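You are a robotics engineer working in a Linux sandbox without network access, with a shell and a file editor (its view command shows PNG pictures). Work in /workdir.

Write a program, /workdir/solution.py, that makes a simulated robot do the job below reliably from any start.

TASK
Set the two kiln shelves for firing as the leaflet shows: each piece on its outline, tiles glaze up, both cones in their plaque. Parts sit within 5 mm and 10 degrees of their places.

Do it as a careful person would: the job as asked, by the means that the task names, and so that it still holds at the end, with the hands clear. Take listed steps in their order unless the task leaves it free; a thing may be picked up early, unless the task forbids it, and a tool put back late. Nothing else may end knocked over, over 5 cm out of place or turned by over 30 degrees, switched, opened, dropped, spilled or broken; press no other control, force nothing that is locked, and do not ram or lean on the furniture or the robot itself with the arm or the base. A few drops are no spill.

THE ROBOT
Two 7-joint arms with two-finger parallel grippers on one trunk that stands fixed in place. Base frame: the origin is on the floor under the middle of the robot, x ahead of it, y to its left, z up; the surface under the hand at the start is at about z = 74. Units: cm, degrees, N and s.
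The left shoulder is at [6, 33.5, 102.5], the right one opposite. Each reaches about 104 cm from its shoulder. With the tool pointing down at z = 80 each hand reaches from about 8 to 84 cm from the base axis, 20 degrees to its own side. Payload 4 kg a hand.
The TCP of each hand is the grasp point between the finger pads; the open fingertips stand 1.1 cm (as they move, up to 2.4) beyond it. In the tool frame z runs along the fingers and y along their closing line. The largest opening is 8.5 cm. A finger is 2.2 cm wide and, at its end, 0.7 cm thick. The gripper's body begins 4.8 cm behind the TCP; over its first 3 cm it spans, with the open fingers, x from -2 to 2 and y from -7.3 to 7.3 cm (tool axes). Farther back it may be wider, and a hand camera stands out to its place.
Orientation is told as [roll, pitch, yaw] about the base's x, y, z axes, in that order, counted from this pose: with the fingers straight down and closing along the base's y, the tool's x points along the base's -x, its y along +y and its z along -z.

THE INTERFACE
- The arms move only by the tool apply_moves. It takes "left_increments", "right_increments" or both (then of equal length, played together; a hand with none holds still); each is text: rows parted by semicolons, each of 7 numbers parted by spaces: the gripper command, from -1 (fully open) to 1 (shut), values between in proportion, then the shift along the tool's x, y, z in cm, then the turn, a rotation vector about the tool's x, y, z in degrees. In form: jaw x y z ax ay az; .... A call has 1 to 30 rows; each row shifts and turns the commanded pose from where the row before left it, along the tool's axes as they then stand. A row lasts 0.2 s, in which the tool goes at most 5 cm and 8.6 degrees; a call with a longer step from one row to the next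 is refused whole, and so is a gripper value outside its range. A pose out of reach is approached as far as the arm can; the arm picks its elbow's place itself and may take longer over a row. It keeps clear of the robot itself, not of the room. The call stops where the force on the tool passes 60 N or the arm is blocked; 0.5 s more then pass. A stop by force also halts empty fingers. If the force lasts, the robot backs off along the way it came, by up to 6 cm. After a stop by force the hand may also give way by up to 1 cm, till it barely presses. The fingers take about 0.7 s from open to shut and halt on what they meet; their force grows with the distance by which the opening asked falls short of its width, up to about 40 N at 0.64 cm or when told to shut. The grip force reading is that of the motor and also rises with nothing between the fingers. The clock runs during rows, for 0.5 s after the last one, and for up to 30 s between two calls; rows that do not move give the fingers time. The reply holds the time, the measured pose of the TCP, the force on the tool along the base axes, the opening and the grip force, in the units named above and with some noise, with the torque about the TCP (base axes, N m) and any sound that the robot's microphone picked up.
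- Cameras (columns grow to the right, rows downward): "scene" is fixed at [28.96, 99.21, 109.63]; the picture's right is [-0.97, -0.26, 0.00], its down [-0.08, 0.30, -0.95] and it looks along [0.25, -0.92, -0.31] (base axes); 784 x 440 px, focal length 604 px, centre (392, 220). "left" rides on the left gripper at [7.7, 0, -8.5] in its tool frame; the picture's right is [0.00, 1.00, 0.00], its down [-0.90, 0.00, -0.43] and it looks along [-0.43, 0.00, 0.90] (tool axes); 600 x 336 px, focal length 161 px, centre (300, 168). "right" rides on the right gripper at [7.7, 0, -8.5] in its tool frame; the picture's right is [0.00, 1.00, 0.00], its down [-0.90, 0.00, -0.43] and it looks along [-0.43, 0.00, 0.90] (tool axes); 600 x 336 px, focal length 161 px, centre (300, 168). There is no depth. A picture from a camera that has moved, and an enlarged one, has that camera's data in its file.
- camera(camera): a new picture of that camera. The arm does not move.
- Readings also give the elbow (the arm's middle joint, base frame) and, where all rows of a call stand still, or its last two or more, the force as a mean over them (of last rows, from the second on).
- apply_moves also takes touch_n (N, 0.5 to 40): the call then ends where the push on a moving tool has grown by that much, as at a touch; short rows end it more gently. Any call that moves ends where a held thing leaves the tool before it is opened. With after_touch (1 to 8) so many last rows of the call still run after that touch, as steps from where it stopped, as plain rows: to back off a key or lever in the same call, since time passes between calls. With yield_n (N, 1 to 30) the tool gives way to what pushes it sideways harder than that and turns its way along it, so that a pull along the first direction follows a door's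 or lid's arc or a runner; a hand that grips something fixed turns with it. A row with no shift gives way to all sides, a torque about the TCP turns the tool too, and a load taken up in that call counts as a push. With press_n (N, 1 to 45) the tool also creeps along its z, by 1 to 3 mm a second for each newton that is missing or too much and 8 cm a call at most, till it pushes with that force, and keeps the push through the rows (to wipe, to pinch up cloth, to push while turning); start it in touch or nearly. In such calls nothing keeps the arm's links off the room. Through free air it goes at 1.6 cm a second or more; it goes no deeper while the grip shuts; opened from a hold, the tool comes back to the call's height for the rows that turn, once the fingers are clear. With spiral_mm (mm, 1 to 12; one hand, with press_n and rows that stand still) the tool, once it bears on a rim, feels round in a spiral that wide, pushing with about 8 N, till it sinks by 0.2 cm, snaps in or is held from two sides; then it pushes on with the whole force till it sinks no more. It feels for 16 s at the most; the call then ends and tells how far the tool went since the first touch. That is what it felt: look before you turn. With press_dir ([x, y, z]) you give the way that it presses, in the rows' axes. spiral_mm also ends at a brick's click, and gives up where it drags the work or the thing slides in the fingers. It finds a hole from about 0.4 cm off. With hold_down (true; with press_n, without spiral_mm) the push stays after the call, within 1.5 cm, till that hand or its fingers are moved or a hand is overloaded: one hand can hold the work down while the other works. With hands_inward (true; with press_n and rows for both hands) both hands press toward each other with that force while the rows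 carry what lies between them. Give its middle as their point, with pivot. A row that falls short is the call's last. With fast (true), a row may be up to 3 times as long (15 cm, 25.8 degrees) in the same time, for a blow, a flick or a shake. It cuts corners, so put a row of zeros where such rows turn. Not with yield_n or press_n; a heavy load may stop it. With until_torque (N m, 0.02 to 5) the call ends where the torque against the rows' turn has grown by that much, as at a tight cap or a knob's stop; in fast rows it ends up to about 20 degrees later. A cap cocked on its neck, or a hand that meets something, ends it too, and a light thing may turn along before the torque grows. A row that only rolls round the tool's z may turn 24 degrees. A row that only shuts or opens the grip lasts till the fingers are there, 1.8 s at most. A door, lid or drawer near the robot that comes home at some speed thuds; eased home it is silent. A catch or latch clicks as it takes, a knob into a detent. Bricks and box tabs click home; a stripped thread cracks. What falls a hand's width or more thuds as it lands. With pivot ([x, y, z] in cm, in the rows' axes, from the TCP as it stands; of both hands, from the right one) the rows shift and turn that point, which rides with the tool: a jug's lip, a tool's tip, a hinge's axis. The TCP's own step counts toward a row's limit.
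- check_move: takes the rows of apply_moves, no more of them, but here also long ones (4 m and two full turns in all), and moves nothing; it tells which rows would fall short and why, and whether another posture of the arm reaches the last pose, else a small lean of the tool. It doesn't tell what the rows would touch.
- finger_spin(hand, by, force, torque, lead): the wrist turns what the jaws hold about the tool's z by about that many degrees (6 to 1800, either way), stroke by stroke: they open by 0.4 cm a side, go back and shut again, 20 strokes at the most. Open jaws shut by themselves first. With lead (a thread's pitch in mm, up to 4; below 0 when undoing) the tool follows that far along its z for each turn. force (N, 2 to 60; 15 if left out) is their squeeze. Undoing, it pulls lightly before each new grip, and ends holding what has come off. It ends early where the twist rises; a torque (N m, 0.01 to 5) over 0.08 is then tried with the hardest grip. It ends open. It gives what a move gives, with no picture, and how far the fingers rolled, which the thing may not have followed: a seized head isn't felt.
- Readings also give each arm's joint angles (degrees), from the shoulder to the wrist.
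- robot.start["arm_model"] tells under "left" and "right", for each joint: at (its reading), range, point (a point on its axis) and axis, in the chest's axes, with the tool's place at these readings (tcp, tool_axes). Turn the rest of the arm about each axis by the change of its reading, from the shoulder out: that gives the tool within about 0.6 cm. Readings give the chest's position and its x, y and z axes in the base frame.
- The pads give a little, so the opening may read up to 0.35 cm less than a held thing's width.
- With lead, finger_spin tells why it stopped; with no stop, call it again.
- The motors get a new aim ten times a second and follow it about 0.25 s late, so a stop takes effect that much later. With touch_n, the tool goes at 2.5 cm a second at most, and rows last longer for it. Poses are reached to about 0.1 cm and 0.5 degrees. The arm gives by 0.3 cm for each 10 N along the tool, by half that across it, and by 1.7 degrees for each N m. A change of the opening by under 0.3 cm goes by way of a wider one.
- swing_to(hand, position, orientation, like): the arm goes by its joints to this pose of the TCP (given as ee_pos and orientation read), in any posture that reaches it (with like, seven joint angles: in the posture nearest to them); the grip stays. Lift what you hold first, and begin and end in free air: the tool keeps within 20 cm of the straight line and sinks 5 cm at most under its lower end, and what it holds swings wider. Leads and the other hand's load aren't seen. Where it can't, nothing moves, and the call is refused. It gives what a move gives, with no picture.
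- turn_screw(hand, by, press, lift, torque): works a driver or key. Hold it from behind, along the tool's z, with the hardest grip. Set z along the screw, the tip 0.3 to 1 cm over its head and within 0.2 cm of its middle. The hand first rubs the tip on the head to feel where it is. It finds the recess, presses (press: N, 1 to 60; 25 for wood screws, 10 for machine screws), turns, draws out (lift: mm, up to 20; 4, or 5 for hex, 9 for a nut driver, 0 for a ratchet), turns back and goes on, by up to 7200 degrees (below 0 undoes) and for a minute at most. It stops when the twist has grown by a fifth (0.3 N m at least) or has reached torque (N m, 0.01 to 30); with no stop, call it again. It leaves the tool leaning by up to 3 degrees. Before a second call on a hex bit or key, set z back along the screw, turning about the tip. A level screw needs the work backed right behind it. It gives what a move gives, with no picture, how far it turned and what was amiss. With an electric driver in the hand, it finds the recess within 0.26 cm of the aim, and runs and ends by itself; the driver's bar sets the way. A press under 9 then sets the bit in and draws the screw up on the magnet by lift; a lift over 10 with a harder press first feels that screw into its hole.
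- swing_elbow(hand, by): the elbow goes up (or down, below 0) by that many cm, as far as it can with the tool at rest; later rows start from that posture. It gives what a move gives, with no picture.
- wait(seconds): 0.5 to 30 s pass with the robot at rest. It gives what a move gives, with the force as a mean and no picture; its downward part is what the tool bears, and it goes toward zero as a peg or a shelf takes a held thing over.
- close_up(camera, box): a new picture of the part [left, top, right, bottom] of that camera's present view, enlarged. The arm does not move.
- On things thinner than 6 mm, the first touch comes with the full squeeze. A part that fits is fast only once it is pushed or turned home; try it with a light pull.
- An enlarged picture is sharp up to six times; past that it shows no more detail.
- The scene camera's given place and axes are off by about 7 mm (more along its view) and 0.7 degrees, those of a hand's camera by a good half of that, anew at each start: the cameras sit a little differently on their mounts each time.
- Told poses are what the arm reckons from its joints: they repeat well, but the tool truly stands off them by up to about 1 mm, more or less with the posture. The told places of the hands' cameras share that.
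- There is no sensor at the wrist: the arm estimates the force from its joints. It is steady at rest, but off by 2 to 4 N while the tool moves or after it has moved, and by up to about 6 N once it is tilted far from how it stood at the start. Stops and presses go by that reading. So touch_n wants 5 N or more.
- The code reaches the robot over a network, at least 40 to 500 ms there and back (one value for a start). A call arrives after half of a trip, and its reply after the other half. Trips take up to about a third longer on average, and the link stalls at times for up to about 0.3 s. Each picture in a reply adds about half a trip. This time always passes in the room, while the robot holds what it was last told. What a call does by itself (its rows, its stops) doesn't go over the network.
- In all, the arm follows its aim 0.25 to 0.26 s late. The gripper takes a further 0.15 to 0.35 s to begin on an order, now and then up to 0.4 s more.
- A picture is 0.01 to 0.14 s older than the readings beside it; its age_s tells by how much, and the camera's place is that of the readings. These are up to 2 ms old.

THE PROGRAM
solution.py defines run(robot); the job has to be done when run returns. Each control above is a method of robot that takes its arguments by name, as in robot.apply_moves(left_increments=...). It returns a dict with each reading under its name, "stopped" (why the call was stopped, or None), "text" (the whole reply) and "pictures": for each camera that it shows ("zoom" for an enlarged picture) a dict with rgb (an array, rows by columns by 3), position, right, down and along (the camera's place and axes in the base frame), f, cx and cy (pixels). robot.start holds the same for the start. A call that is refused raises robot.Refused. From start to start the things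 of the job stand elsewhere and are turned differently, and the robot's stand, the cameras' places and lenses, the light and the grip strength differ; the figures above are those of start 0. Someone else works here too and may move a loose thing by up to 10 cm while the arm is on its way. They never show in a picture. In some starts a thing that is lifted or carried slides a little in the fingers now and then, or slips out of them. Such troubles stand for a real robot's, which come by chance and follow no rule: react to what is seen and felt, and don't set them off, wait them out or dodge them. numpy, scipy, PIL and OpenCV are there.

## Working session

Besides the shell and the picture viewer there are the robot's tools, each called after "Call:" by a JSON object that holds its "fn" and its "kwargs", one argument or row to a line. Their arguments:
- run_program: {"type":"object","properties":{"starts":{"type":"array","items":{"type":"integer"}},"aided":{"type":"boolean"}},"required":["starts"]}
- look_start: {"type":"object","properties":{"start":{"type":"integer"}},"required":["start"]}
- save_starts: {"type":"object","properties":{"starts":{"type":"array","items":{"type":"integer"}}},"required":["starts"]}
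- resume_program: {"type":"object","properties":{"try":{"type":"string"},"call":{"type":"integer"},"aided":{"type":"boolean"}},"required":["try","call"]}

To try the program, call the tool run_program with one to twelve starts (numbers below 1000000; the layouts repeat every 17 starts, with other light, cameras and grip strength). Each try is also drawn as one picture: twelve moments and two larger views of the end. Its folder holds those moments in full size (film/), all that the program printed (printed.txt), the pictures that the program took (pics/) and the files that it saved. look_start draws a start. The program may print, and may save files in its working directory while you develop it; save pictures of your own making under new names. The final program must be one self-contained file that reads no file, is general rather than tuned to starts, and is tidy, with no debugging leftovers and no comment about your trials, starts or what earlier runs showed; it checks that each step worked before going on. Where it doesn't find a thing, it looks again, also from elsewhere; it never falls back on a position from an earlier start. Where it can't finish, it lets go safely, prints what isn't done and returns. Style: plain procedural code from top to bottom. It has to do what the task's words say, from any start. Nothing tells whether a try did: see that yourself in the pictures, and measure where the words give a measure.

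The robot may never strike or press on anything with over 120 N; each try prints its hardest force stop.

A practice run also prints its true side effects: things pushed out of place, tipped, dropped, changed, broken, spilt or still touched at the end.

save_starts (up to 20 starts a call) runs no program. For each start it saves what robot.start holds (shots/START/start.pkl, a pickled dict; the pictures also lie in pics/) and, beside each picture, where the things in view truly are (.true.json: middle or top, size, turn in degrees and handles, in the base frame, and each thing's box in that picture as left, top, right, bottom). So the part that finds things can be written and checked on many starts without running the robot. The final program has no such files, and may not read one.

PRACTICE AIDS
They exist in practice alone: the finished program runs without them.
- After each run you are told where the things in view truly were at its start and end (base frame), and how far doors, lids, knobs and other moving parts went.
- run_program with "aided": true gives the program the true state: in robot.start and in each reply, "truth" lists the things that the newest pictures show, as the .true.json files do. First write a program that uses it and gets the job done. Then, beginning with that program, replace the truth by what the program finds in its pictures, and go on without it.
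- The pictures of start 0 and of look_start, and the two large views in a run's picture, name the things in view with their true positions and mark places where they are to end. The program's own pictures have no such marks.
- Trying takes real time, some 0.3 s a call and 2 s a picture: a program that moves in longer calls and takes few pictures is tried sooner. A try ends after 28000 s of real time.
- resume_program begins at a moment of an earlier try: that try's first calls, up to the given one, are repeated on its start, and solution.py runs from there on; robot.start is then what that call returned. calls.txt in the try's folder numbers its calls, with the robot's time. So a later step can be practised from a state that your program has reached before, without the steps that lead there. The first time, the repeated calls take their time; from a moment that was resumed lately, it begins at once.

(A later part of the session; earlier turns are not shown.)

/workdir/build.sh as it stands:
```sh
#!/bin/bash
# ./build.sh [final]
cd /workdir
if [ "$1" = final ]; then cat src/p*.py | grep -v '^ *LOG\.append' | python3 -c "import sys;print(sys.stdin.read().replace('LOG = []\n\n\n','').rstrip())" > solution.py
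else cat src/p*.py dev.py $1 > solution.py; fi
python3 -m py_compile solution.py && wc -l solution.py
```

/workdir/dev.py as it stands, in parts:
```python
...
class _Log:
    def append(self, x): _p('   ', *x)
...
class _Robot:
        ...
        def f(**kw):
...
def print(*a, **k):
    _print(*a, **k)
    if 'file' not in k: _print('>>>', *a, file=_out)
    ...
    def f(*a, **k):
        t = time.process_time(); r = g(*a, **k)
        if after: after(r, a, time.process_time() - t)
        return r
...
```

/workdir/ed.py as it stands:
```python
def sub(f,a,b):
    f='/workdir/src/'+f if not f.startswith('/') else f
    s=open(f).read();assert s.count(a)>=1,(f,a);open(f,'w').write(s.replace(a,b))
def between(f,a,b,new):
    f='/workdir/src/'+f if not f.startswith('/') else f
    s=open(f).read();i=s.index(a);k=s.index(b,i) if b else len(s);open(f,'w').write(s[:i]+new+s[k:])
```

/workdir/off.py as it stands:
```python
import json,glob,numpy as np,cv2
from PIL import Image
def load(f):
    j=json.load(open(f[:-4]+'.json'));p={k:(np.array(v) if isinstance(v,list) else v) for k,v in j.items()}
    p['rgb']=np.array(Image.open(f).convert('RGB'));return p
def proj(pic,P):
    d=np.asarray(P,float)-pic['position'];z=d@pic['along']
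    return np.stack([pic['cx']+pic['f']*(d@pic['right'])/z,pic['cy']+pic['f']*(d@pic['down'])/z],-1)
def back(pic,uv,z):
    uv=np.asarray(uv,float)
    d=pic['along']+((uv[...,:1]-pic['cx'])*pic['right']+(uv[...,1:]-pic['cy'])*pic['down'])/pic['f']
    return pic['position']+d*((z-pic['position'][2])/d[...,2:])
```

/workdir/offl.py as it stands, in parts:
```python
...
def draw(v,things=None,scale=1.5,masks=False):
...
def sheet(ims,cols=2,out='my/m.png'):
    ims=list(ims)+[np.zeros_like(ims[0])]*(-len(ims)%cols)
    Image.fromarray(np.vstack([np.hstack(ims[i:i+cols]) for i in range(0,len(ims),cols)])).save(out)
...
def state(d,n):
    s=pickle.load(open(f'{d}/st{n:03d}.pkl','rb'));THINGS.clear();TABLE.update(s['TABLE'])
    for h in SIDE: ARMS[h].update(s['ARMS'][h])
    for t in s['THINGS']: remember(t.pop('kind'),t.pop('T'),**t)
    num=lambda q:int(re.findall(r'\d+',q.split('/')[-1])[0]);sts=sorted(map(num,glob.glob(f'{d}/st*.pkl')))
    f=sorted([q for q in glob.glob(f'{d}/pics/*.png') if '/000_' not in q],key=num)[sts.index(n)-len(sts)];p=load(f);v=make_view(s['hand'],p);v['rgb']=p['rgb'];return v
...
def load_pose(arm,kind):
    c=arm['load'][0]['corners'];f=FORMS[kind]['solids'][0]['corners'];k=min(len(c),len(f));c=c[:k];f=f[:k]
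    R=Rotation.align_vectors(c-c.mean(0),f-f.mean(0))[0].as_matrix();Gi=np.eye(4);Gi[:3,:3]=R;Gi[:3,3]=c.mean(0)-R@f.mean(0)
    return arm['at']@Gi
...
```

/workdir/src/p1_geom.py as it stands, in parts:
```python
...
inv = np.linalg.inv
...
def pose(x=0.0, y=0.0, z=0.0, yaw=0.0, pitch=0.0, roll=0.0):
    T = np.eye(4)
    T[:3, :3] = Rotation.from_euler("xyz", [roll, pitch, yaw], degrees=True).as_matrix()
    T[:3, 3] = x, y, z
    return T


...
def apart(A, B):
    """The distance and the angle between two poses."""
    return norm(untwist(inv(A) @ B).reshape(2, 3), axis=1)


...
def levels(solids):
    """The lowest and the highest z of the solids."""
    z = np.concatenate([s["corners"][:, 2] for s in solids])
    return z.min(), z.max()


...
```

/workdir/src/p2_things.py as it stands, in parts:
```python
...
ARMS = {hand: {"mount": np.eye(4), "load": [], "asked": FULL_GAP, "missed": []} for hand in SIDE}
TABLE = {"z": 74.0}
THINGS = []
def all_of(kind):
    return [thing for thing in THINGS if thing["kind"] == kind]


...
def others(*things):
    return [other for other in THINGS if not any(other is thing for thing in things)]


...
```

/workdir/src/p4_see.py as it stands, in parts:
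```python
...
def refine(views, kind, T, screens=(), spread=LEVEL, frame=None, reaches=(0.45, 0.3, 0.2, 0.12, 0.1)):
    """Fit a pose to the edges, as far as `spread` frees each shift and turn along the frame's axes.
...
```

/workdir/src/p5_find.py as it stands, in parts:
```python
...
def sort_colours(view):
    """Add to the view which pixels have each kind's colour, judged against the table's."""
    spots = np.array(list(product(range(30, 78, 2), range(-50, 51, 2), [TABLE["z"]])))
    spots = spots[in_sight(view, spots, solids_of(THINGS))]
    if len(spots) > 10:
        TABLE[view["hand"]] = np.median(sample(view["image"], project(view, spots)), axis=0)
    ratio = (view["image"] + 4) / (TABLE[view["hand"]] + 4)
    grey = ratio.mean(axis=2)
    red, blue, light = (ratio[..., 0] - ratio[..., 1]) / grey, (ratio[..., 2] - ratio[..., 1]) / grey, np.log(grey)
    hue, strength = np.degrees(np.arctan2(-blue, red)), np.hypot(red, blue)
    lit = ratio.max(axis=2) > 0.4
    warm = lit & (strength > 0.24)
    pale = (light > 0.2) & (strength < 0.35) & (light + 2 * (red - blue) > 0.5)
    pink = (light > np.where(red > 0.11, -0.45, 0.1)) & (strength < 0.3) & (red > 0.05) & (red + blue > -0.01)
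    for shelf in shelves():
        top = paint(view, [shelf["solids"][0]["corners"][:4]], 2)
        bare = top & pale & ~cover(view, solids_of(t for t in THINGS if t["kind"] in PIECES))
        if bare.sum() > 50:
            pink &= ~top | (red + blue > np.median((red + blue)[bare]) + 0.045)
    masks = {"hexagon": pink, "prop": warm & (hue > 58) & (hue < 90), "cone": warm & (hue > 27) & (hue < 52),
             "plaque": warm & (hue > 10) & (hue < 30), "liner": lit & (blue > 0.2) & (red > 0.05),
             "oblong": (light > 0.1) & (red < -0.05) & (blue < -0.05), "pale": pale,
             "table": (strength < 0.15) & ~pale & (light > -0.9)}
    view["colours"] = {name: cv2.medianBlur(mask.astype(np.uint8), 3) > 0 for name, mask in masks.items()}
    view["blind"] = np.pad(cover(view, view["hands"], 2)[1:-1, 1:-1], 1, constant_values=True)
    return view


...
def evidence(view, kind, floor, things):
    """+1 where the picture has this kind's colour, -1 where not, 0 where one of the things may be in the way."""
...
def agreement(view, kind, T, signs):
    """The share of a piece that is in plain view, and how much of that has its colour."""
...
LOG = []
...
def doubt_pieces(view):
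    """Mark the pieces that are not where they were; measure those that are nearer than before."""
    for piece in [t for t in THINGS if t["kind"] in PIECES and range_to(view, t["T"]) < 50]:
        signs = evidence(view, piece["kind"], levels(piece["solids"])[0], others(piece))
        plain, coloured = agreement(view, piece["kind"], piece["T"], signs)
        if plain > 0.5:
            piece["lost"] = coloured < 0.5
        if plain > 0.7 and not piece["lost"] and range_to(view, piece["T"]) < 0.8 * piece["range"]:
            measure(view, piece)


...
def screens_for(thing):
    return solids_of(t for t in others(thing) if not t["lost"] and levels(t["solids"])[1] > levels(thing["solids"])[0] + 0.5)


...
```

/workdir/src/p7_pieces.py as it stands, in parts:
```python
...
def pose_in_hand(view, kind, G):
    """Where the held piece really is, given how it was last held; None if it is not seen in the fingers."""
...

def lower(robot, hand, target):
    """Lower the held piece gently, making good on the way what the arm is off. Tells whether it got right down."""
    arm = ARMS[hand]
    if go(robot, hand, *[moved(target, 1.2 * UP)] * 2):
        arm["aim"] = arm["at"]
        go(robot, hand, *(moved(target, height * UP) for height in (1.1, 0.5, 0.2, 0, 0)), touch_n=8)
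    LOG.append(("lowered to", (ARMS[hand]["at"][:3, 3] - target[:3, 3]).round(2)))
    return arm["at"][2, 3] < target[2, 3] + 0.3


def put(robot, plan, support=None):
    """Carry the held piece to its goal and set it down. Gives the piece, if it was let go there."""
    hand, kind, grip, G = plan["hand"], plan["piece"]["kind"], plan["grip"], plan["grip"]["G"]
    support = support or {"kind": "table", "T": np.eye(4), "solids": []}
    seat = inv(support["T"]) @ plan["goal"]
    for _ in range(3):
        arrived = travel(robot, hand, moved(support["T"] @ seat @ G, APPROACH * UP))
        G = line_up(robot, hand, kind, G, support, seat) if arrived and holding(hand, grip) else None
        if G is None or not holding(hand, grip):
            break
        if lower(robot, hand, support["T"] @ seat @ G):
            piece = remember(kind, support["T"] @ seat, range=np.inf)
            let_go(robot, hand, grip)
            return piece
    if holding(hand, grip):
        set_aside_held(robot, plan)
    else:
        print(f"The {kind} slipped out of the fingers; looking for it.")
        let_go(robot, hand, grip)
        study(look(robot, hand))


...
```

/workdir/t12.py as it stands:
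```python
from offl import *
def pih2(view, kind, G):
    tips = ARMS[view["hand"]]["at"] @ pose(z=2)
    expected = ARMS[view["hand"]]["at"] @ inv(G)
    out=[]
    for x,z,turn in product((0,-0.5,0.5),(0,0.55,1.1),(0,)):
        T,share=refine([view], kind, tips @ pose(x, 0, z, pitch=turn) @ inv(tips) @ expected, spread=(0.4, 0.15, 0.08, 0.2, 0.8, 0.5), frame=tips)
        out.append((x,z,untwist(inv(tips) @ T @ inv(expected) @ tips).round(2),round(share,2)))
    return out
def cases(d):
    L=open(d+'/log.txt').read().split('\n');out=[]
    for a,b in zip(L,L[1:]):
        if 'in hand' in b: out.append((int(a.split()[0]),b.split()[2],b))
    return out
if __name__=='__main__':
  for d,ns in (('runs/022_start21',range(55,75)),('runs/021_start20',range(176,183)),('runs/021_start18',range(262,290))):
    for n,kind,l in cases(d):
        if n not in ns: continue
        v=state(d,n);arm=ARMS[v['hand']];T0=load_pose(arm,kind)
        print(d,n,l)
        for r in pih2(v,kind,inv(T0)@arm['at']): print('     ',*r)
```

View /workdir/my/m.png

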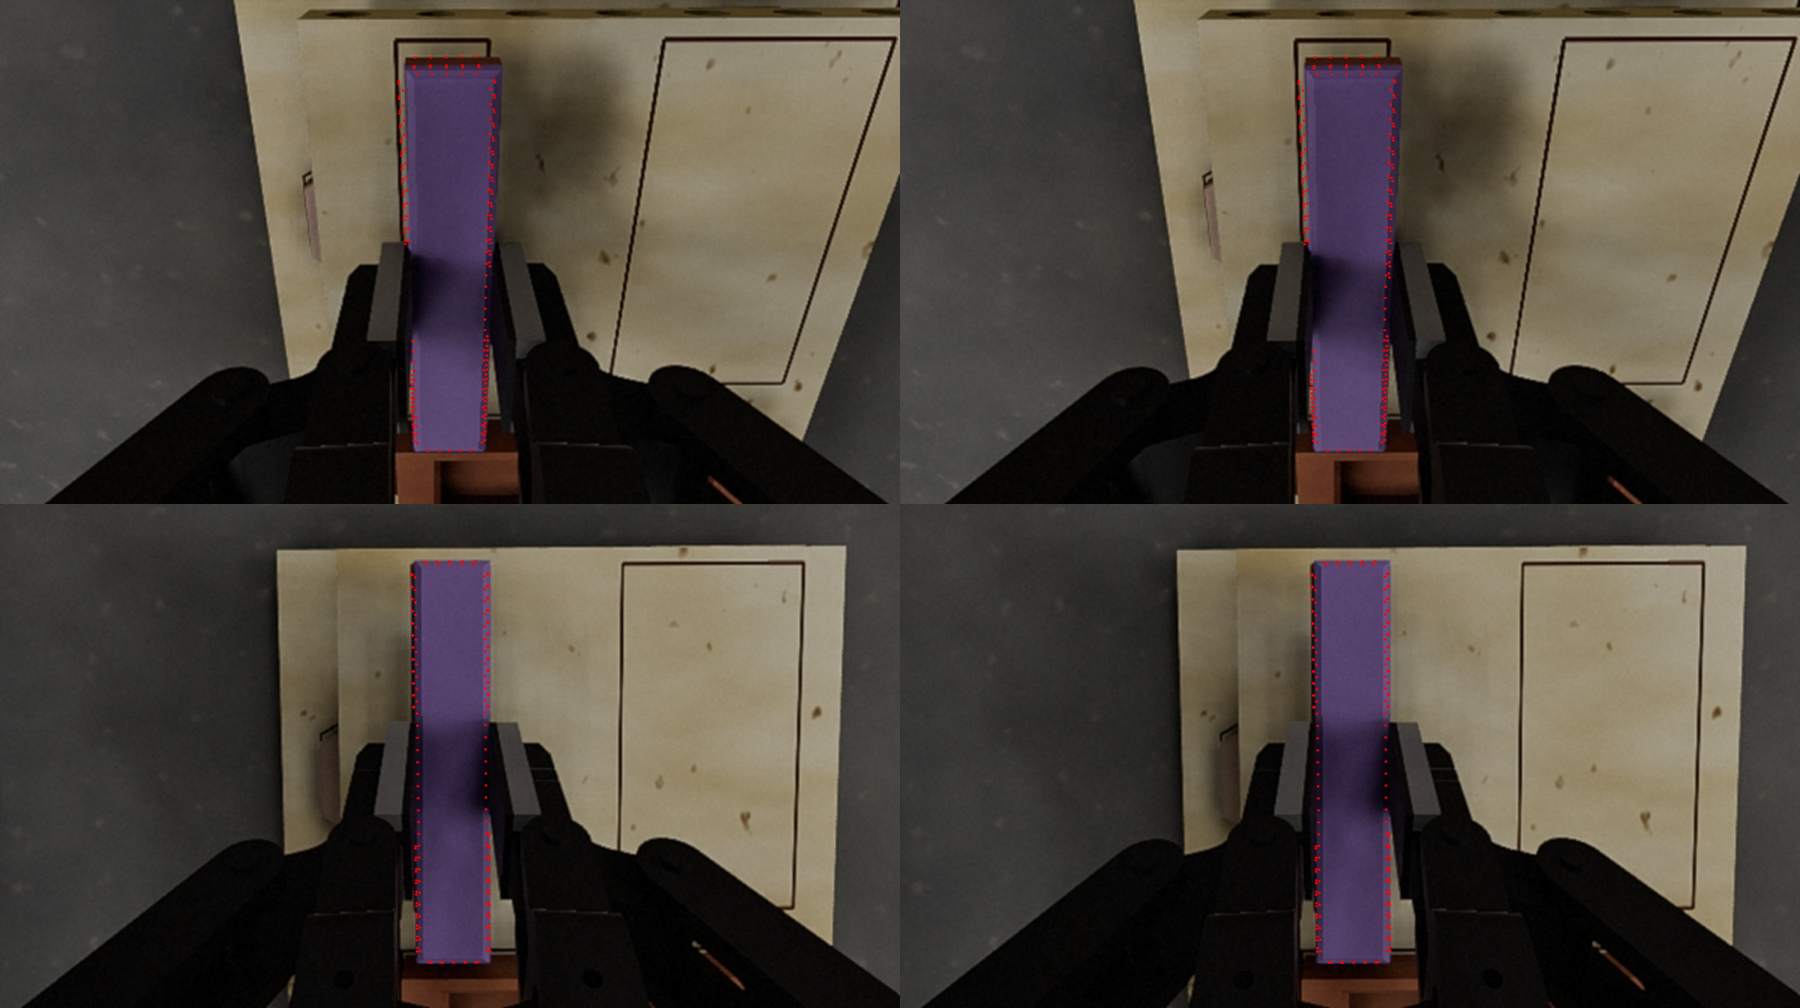

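```bash
cd /workdir; cat > e1.py <<'EOF'
from ed import *
between('p7_pieces.py','    if share < 0.8:\n        fits = [refine([view], kind, tips','    LOG.append(("in hand','''    if share < 0.93:
        fits = [refine([view], kind, tips @ pose(x, 0, z, pitch=turn) @ inv(tips) @ expected,
                       spread=(0.8, 0.15, 0.1, 0.3, 0.3 + abs(turn), 0.5), frame=tips)
                for x, z, turn in product((-1.2, -0.6, 0, 0.6, 1.2), (0, 0.55, 1.1), (-15, -5, 0, 5, 15))]
        T, share = max([(T, share + 0.04), *fits], key=lambda fit: fit[1] - apart(fit[0], expected) @ [0.06, 0.008])
''')
EOF
python3 e1.py; cat > t10.py <<'EOF'
from offl import *
from t12 import cases
for d in sys.argv[1:]:
    d='runs/'+d;print(d)
    for n,kind,l in cases(d):
        v=state(d,n);arm=ARMS[v['hand']];T0=load_pose(arm,kind);LOG.clear();t=time.time()
        pose_in_hand(v,kind,inv(T0)@arm['at']);r=LOG[0][1]
        if abs(r[2])>0.2 or abs(r[4])>1.5 or abs(r[0])>0.2 or LOG[0][2]<0.85: print('  ',n,v['hand'],*LOG[0],round(time.time()-t,2),'   was',l.split(kind)[1])
EOF
nproc; python3 t10.py 020_start0 021_start18 021_start20 022_start21
```

```text
2
runs/020_start0
   143 right in hand hexagon [ 0.31 -0.05 -0.03  0.   -0.04  0.02] 0.97 0.01    was  [ 0.31 -0.05 -0.03  0.   -0.04  0.02] 0.97
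   294 left in hand oblong [-0.21 -0.08  0.23  0.02 -0.25  0.05] 0.96 0.82    was  [ 0.25 -0.14  0.03 -0.    0.02  0.01] 0.94
   465 left in hand cone [-0.13 -0.13 -0.    0.03  0.06  0.13] 0.8 0.73    was  [-0.13 -0.13 -0.    0.03  0.06  0.13] 0.86
   471 left in hand cone [-0.   -0.   -0.    0.03  0.03  0.11] 0.84 0.73    was  [-0.   -0.   -0.    0.03  0.03  0.11] 0.8
   512 right in hand plaque [ 0.02  0.02 -0.04 -0.   -0.07  0.06] 0.73 1.03    was  [ 0.02  0.02 -0.04 -0.   -0.07  0.06] 0.79
runs/021_start18
runs/021_start20
   178 right in hand prop [ 0.17  0.05  1.19 -0.   -0.04  0.02] 0.9 0.61    was  [ 0.72  0.11  0.64 -0.01  0.01  0.07] 0.86
   181 right in hand prop [-0.66 -0.07  0.58  0.04 -3.69 -0.05] 0.94 0.66    was  [-0.62 -0.07  0.49  0.05 -4.3  -0.03] 0.95
   229 left in hand prop [ 0.   -0.11  0.27  0.03 -0.12  0.04] 0.97 0.59    was  [-0.05 -0.1   0.36  0.03  0.02  0.01] 0.97
runs/022_start21
   58 right in hand hexagon [-0.09  0.01  0.48 -0.01 -0.05  0.01] 1.0 0.67    was  [ 0.15  0.01  0.02  0.01  0.04 -0.04] 0.81
   63 right in hand hexagon [-0.25 -0.    0.48 -0.   -0.05  0.02] 1.0 0.68    was  [-0.01  0.    0.01  0.01  0.03 -0.03] 0.87
   68 right in hand hexagon [-0.25 -0.    0.47 -0.   -0.06  0.01] 1.0 0.71    was  [-0.   -0.01  0.02  0.01  0.05  0.01] 0.87
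```

```bash
cd /workdir; cat > e1.py <<'EOF'
from ed import *
sub('p5_find.py','''            piece["lost"] = coloured < 0.5
''','''            piece["lost"] = coloured < 0.5 and (piece["T"][2, 3] > TABLE["z"] + 1 or
                                                refine([view], piece["kind"], piece["T"], screens_for(piece))[1] < 0.85)
''')
sub('p7_pieces.py','''def lower(robot, hand, target):
    """Lower the held piece gently, making good on the way what the arm is off. Tells whether it got right down."""''','''def lower(robot, hand, target):
    """Lower the held piece gently, making good on the way what the arm is off. Tells how much too high it stops."""''')
sub('p7_pieces.py','''    return arm["at"][2, 3] < target[2, 3] + 0.3
''','''    return arm["at"][2, 3] - target[2, 3]
''')
sub('p7_pieces.py','''        if lower(robot, hand, support["T"] @ seat @ G):''','''        if lower(robot, hand, support["T"] @ seat @ G) < (0.3 if support["kind"] == "plaque" else 0.65):''')
EOF
python3 e1.py; cat > t8.py <<'EOF'
from offl import *
d='runs/022_start21'
sts=sorted(int(f[-7:-4]) for f in glob.glob(d+'/st???.pkl'))
ims=[]
for n in [n for n in sts if 158<=n<=170 or n<=16]:
    v=state(d,n)
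    if not THINGS: continue
    LOG.clear()
    far=[t for t in all_of('hexagon') if t['T'][0,3]>90]
    sort_colours(v)
    for p in far:
        signs = evidence(v, p["kind"], levels(p["solids"])[0], others(p))
        print(n,agreement(v, p["kind"], p["T"], signs),refine([v], p["kind"], p["T"], screens_for(p))[1])
    ims.append(draw(v,[],1,True))
for d,n in (('runs/020_start0',200),('runs/021_start18',200),('runs/021_start20',380),('runs/021_start18',300)):
    sts=sorted(int(f[-7:-4]) for f in glob.glob(d+'/st???.pkl'))
    for m in [m for m in sts if m>n][:8]:
        v=state(d,m)
        if v['f']<200: ims.append(draw(sort_colours(v),[],1,True))
sheet(ims[:18],3)
EOF
python3 t8.py
```

```text
159 (0, 0) 0.0
160 (0, 0) 0.0
162 (np.float64(1.0), np.float64(0.9832826747720365)) 0.8764044943820225
```

View /workdir/my/m.png

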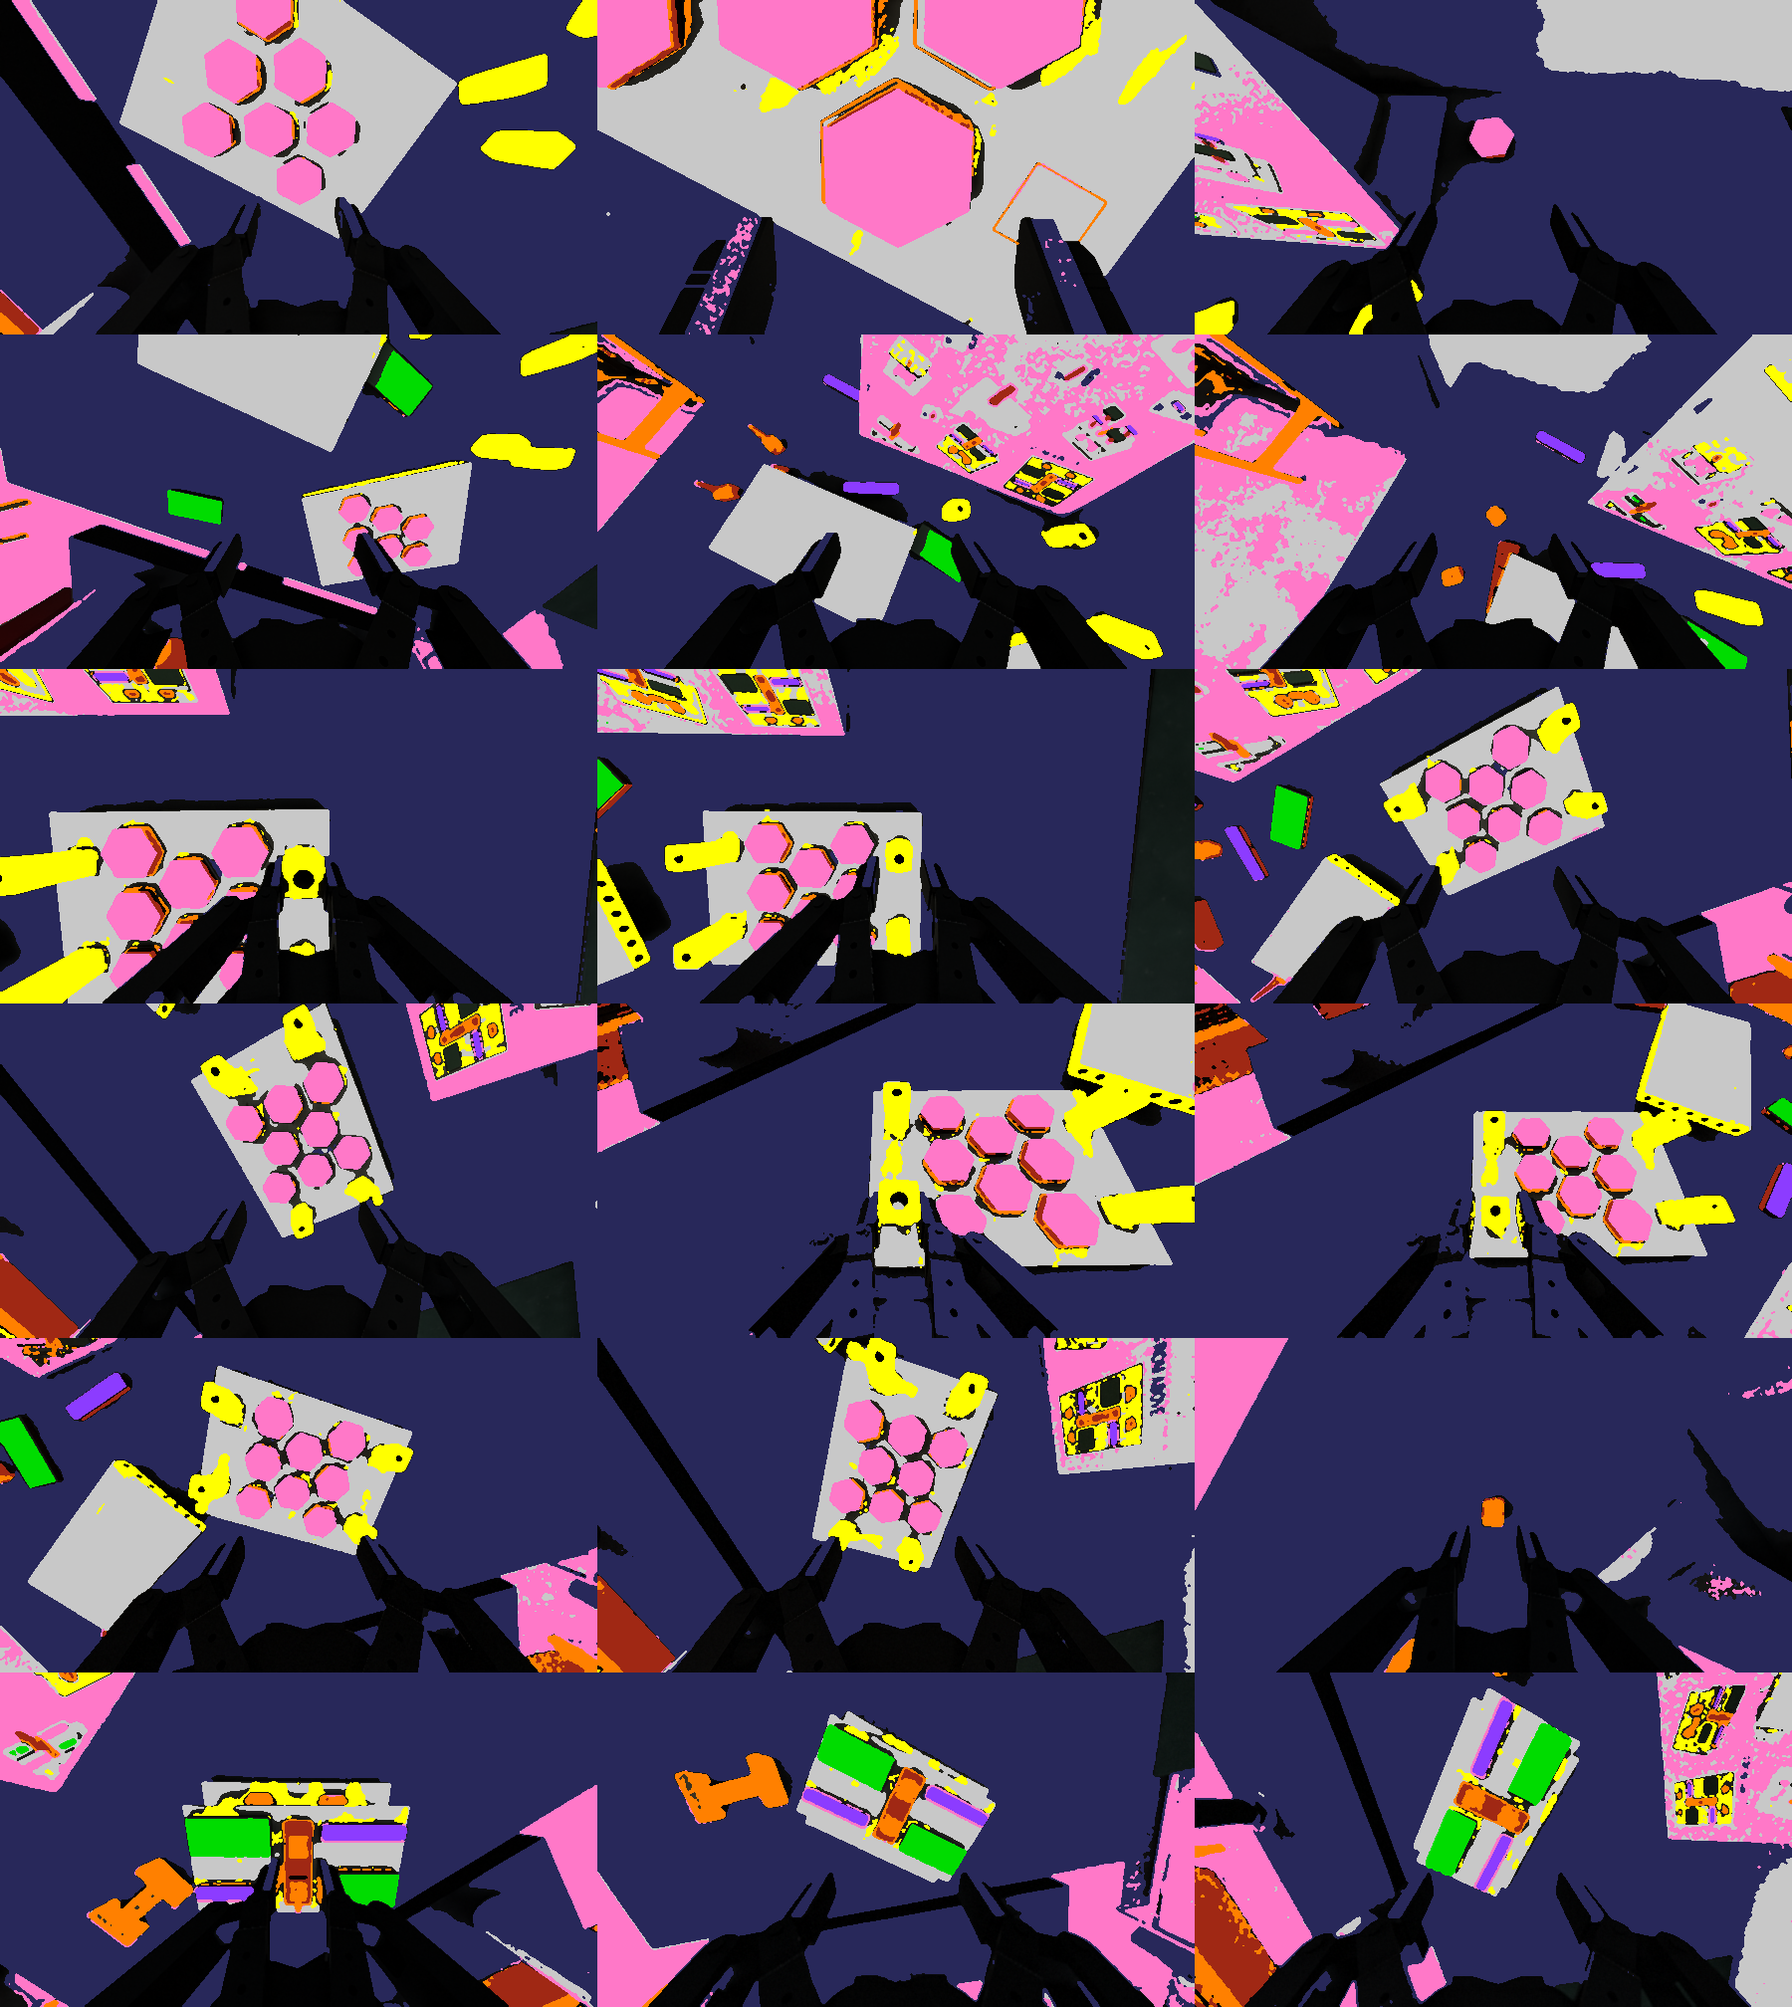

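```bash
cd /workdir; cat > e1.py <<'EOF'
from ed import *
sub('p5_find.py','"table": (strength < 0.15) & ~pale & (light > -0.9)}','"table": (strength < np.where(light < -0.6, 0.25, 0.15)) & ~pale & (light > -1.6)}')
EOF
python3 e1.py; ./build.sh
```

```text
1674 solution.py
```

Call:
{"fn": "run_program", "kwargs": {
  "starts": [38]
}}

```text
start 38: the program ran to its end; ended at 679 s after 389 calls; force stops 0; side effects: none; picture: runs/023_start38/film.png
truly, at the start (base frame, cm): bottom shelf middle [45.9, -15.1, 75.1], turned 127.0 degrees; upper shelf middle [62.6, 16.9, 78.2], turned -89.0 degrees; small hexagon middle [55.7, -42.3, 74.5], turned -113.0 degrees; small hexagon middle [62.1, -51.6, 74.5], turned 59.0 degrees; small hexagon middle [75.1, -47.7, 74.5], turned 34.0 degrees; small hexagon middle [44.4, -41.0, 74.5], turned 114.0 degrees; small hexagon middle [48.8, -53.7, 74.5], turned -8.0 degrees; small hexagon middle [97.1, -27.5, 74.5], turned -139.0 degrees; small hexagon middle [78.8, -31.1, 74.5], turned -4.0 degrees; small hexagon middle [74.3, -57.7, 74.5], turned -155.0 degrees; shelf prop middle [68.7, -30.2, 76.5], turned -145.0 degrees; shelf prop middle [79.4, -20.0, 76.5], turned -42.0 degrees; shelf prop middle [76.0, -1.8, 76.5], turned -159.0 degrees; shelf prop middle [67.1, -22.2, 76.5], turned 174.0 degrees; small oblong middle [68.8, -2.4, 74.5], turned -99.0 degrees; short liner middle [74.3, 13.7, 74.5], turned -67.0 degrees
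truly, at the end (base frame, cm): bottom shelf middle [45.9, -15.1, 75.1], turned 127.0 degrees; upper shelf middle [45.9, -15.1, 82.0], turned -53.0 degrees; small hexagon middle [37.1, -14.5, 76.7], turned 67.0 degrees; small hexagon middle [43.2, -17.1, 76.7], turned 127.0 degrees; small hexagon middle [54.8, -15.6, 76.7], turned 127.0 degrees; small hexagon middle [47.8, -6.5, 76.7], turned 67.0 degrees; small hexagon middle [43.9, -23.7, 76.7], turned -53.0 degrees; shelf prop middle [48.4, -27.9, 78.7], turned 127.0 degrees; shelf prop middle [34.4, -9.0, 78.7], turned -143.0 degrees; small oblong middle [48.0, -23.8, 83.3], turned 127.0 degrees; short liner middle [37.6, -11.0, 83.3], turned -53.0 degrees; witness cone middle [48.4, -13.3, 86.4], turned -52.0 degrees; small oblong middle [43.8, -6.2, 83.3], turned -53.0 degrees; short liner middle [54.5, -19.3, 83.3], turned -54.0 degrees; witness cone middle [44.0, -16.8, 86.4], turned -53.0 degrees; cone plaque middle [46.1, -15.1, 83.4], turned 127.0 degrees
Both shelves are set.
```

Call:
{"fn": "run_program", "kwargs": {
  "starts": [19]
}}

```text
start 19: the program ran to its end; ended at 518 s after 279 calls; force stops 0; side effects: none; picture: runs/024_start19/film.png
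truly, at the start (base frame, cm): bottom shelf middle [51.4, -5.8, 75.1], turned 2.0 degrees; upper shelf middle [51.0, 33.6, 78.2], turned -83.0 degrees; small hexagon middle [51.7, -27.2, 74.5], turned 0.0 degrees; small hexagon middle [61.2, -44.5, 74.5], turned -150.0 degrees; small hexagon middle [41.6, -25.5, 74.5], turned -4.0 degrees; small hexagon middle [49.1, -38.9, 74.5], turned -39.0 degrees; small hexagon middle [85.3, -37.4, 74.5], turned 17.0 degrees; small hexagon middle [63.1, -28.4, 74.5], turned -97.0 degrees; small hexagon middle [86.4, -15.4, 74.5], turned -98.0 degrees; small hexagon middle [76.5, -25.6, 74.5], turned -87.0 degrees; shelf prop middle [71.8, 2.3, 76.5], turned -114.0 degrees; shelf prop middle [61.8, 11.8, 76.5], turned 133.0 degrees; shelf prop middle [71.5, -13.8, 76.5], turned 158.0 degrees; shelf prop middle [42.8, 12.5, 76.5], turned 125.0 degrees; small oblong middle [67.0, 22.7, 74.5], turned 126.0 degrees; short liner middle [76.3, 28.6, 74.5], turned -89.0 degrees
truly, at the end (base frame, cm): bottom shelf middle [51.4, -5.8, 75.1], turned 2.0 degrees; upper shelf middle [51.0, 33.6, 78.2], turned -83.0 degrees; small hexagon middle [51.3, -2.4, 76.7], turned 62.0 degrees; small hexagon middle [56.9, 1.2, 76.7], turned -58.0 degrees; small hexagon middle [57.2, -5.5, 76.7], turned 2.0 degrees; small hexagon middle [45.6, -5.9, 76.7], turned -58.0 degrees; small hexagon middle [45.5, 0.7, 76.7], turned 122.0 degrees; small hexagon middle [51.5, -9.0, 76.7], turned -58.0 degrees; small hexagon middle [45.9, -12.6, 76.7], turned -178.0 degrees; small hexagon middle [57.4, -12.2, 76.7], turned -178.0 degrees; shelf prop middle [39.8, -11.8, 78.7], turned -178.0 degrees; shelf prop middle [63.1, 0.0, 78.7], turned -178.0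 degrees; shelf prop middle [63.5, -10.8, 78.7], turned -178.0 degrees; shelf prop middle [39.4, -0.7, 78.7], turned 92.0 degrees; small oblong middle [67.0, 22.7, 74.5], turned 126.0 degrees; short liner middle [76.3, 28.6, 74.5], turned -89.0 degrees
The hexagon was not where the fingers closed; looking again.
The hexagon slipped out of the fingers; looking for it.
Not done. Not in place: upper shelf, plaque, liner, liner, oblong, oblong, cone, cone.
```

Call:
{"fn": "run_program", "kwargs": {
  "starts": [22]
}}

```text
start 22: the program ran to its end; ended at 573 s after 349 calls; force stops 0; side effects: none; picture: runs/025_start22/film.png
truly, at the start (base frame, cm): bottom shelf middle [58.3, -20.0, 75.1], turned -90.0 degrees; upper shelf middle [55.5, 12.2, 78.2], turned -90.0 degrees; small hexagon middle [37.4, -26.0, 74.5], turned 104.0 degrees; small hexagon middle [50.0, -51.5, 74.5], turned -137.0 degrees; small hexagon middle [28.9, -47.4, 74.5], turned -103.0 degrees; small hexagon middle [78.0, -33.7, 74.5], turned -95.0 degrees; small hexagon middle [67.4, -61.5, 74.5], turned -172.0 degrees; small hexagon middle [41.0, -41.4, 74.5], turned -173.0 degrees; small hexagon middle [66.8, -41.4, 74.5], turned -164.0 degrees; small hexagon middle [92.5, -35.8, 74.5], turned 156.0 degrees; shelf prop middle [76.3, -12.8, 76.5], turned -108.0 degrees; shelf prop middle [54.9, -42.4, 76.5], turned -5.0 degrees; shelf prop middle [36.0, -4.8, 76.5], turned -141.0 degrees; shelf prop middle [66.7, -0.8, 76.5], turned 69.0 degrees; small oblong middle [72.0, 12.5, 74.5], turned -24.0 degrees; short liner middle [73.5, 26.1, 74.5], turned -87.0 degrees
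truly, at the end (base frame, cm): bottom shelf middle [58.3, -20.0, 75.1], turned -90.0 degrees; upper shelf middle [58.3, -20.0, 82.0], turned -90.0 degrees; small hexagon middle [51.6, -25.8, 76.7], turned -30.0 degrees; small hexagon middle [51.6, -14.2, 76.7], turned -150.0 degrees; small hexagon middle [65.1, -14.3, 76.7], turned -90.0 degrees; small hexagon middle [65.0, -25.8, 76.7], turned 150.0 degrees; shelf prop middle [52.7, -8.2, 78.7], turned -180.0 degrees; shelf prop middle [52.7, -31.8, 78.7], turned 90.0 degrees; small oblong middle [61.9, -11.8, 83.3], turned -90.0 degrees; short liner middle [62.6, -28.3, 83.3], turned -89.0 degrees; witness cone middle [55.6, -20.0, 86.4], turned -88.0 degrees; small oblong middle [54.9, -28.4, 83.3], turned -90.0 degrees; short liner middle [54.4, -11.8, 83.3], turned -89.0 degrees; witness cone middle [61.2, -19.9, 86.4], turned -89.0 degrees; cone plaque middle [58.4, -20.0, 83.4], turned 91.0 degrees; insulator bead middle [50.8, -85.0, 75.0], turned -93.0 degrees
Both shelves are set.
```

Call:
{"fn": "run_program", "kwargs": {
  "starts": [23]
}}

```text
start 23: the program crashed; ended at 1884 s after 900 calls; force stops 0; side effects: none; picture: runs/026_start23/film.png
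truly, at the start (base frame, cm): bottom shelf middle [58.3, -20.0, 75.1], turned -90.0 degrees; upper shelf middle [56.0, 19.8, 78.2], turned -87.0 degrees; small hexagon middle [39.0, -26.3, 74.5], turned -37.0 degrees; small hexagon middle [64.9, -41.0, 74.5], turned -105.0 degrees; small hexagon middle [39.6, -36.7, 74.5], turned 49.0 degrees; small hexagon middle [53.9, -55.1, 74.5], turned -46.0 degrees; small hexagon middle [39.0, -47.2, 74.5], turned -124.0 degrees; small hexagon middle [79.8, -46.0, 74.5], turned 93.0 degrees; small hexagon middle [88.4, -33.8, 74.5], turned -172.0 degrees; small hexagon middle [74.7, -27.1, 74.5], turned 55.0 degrees; shelf prop middle [70.0, -51.4, 76.5], turned -179.0 degrees; shelf prop middle [74.4, -5.6, 76.5], turned 64.0 degrees; shelf prop middle [54.0, 1.3, 76.5], turned 175.0 degrees; shelf prop middle [71.8, 0.4, 76.5], turned -91.0 degrees; small oblong middle [72.0, 21.1, 74.5], turned 8.0 degrees; short liner middle [74.2, 8.7, 74.5], turned -80.0 degrees
truly, at the end (base frame, cm): bottom shelf middle [58.3, -20.0, 75.1], turned -90.0 degrees; upper shelf middle [56.0, 19.8, 78.2], turned -87.0 degrees; small hexagon middle [58.4, -14.2, 76.7], turned 30.0 degrees; small hexagon middle [54.9, -20.0, 76.7], turned -90.0 degrees; small hexagon middle [58.3, -25.8, 76.7], turned 150.0 degrees; small hexagon middle [61.6, -20.0, 76.7], turned 30.0 degrees; small hexagon middle [51.5, -14.2, 76.7], turned -150.0 degrees; small hexagon middle [34.1, -21.1, 74.5], turned -120.0 degrees; small hexagon middle [34.2, 18.0, 74.5], turned -60.0 degrees; small hexagon middle [64.9, -14.3, 76.7], turned 90.0 degrees; shelf prop middle [70.0, -51.4, 76.5], turned -179.0 degrees; shelf prop middle [74.4, -5.6, 76.5],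 turned 64.0 degrees; shelf prop middle [54.0, 1.3, 76.5], turned 175.0 degrees; shelf prop middle [71.8, 0.4, 76.5], turned -91.0 degrees; small oblong middle [72.0, 21.1, 74.5], turned 8.0 degrees; short liner middle [74.2, 8.7, 74.5], turned -80.0 degrees
call cap
```

```bash
cd /workdir; ls runs | tail -5
```

```text
022_start21
023_start38
024_start19
025_start22
026_start23
```

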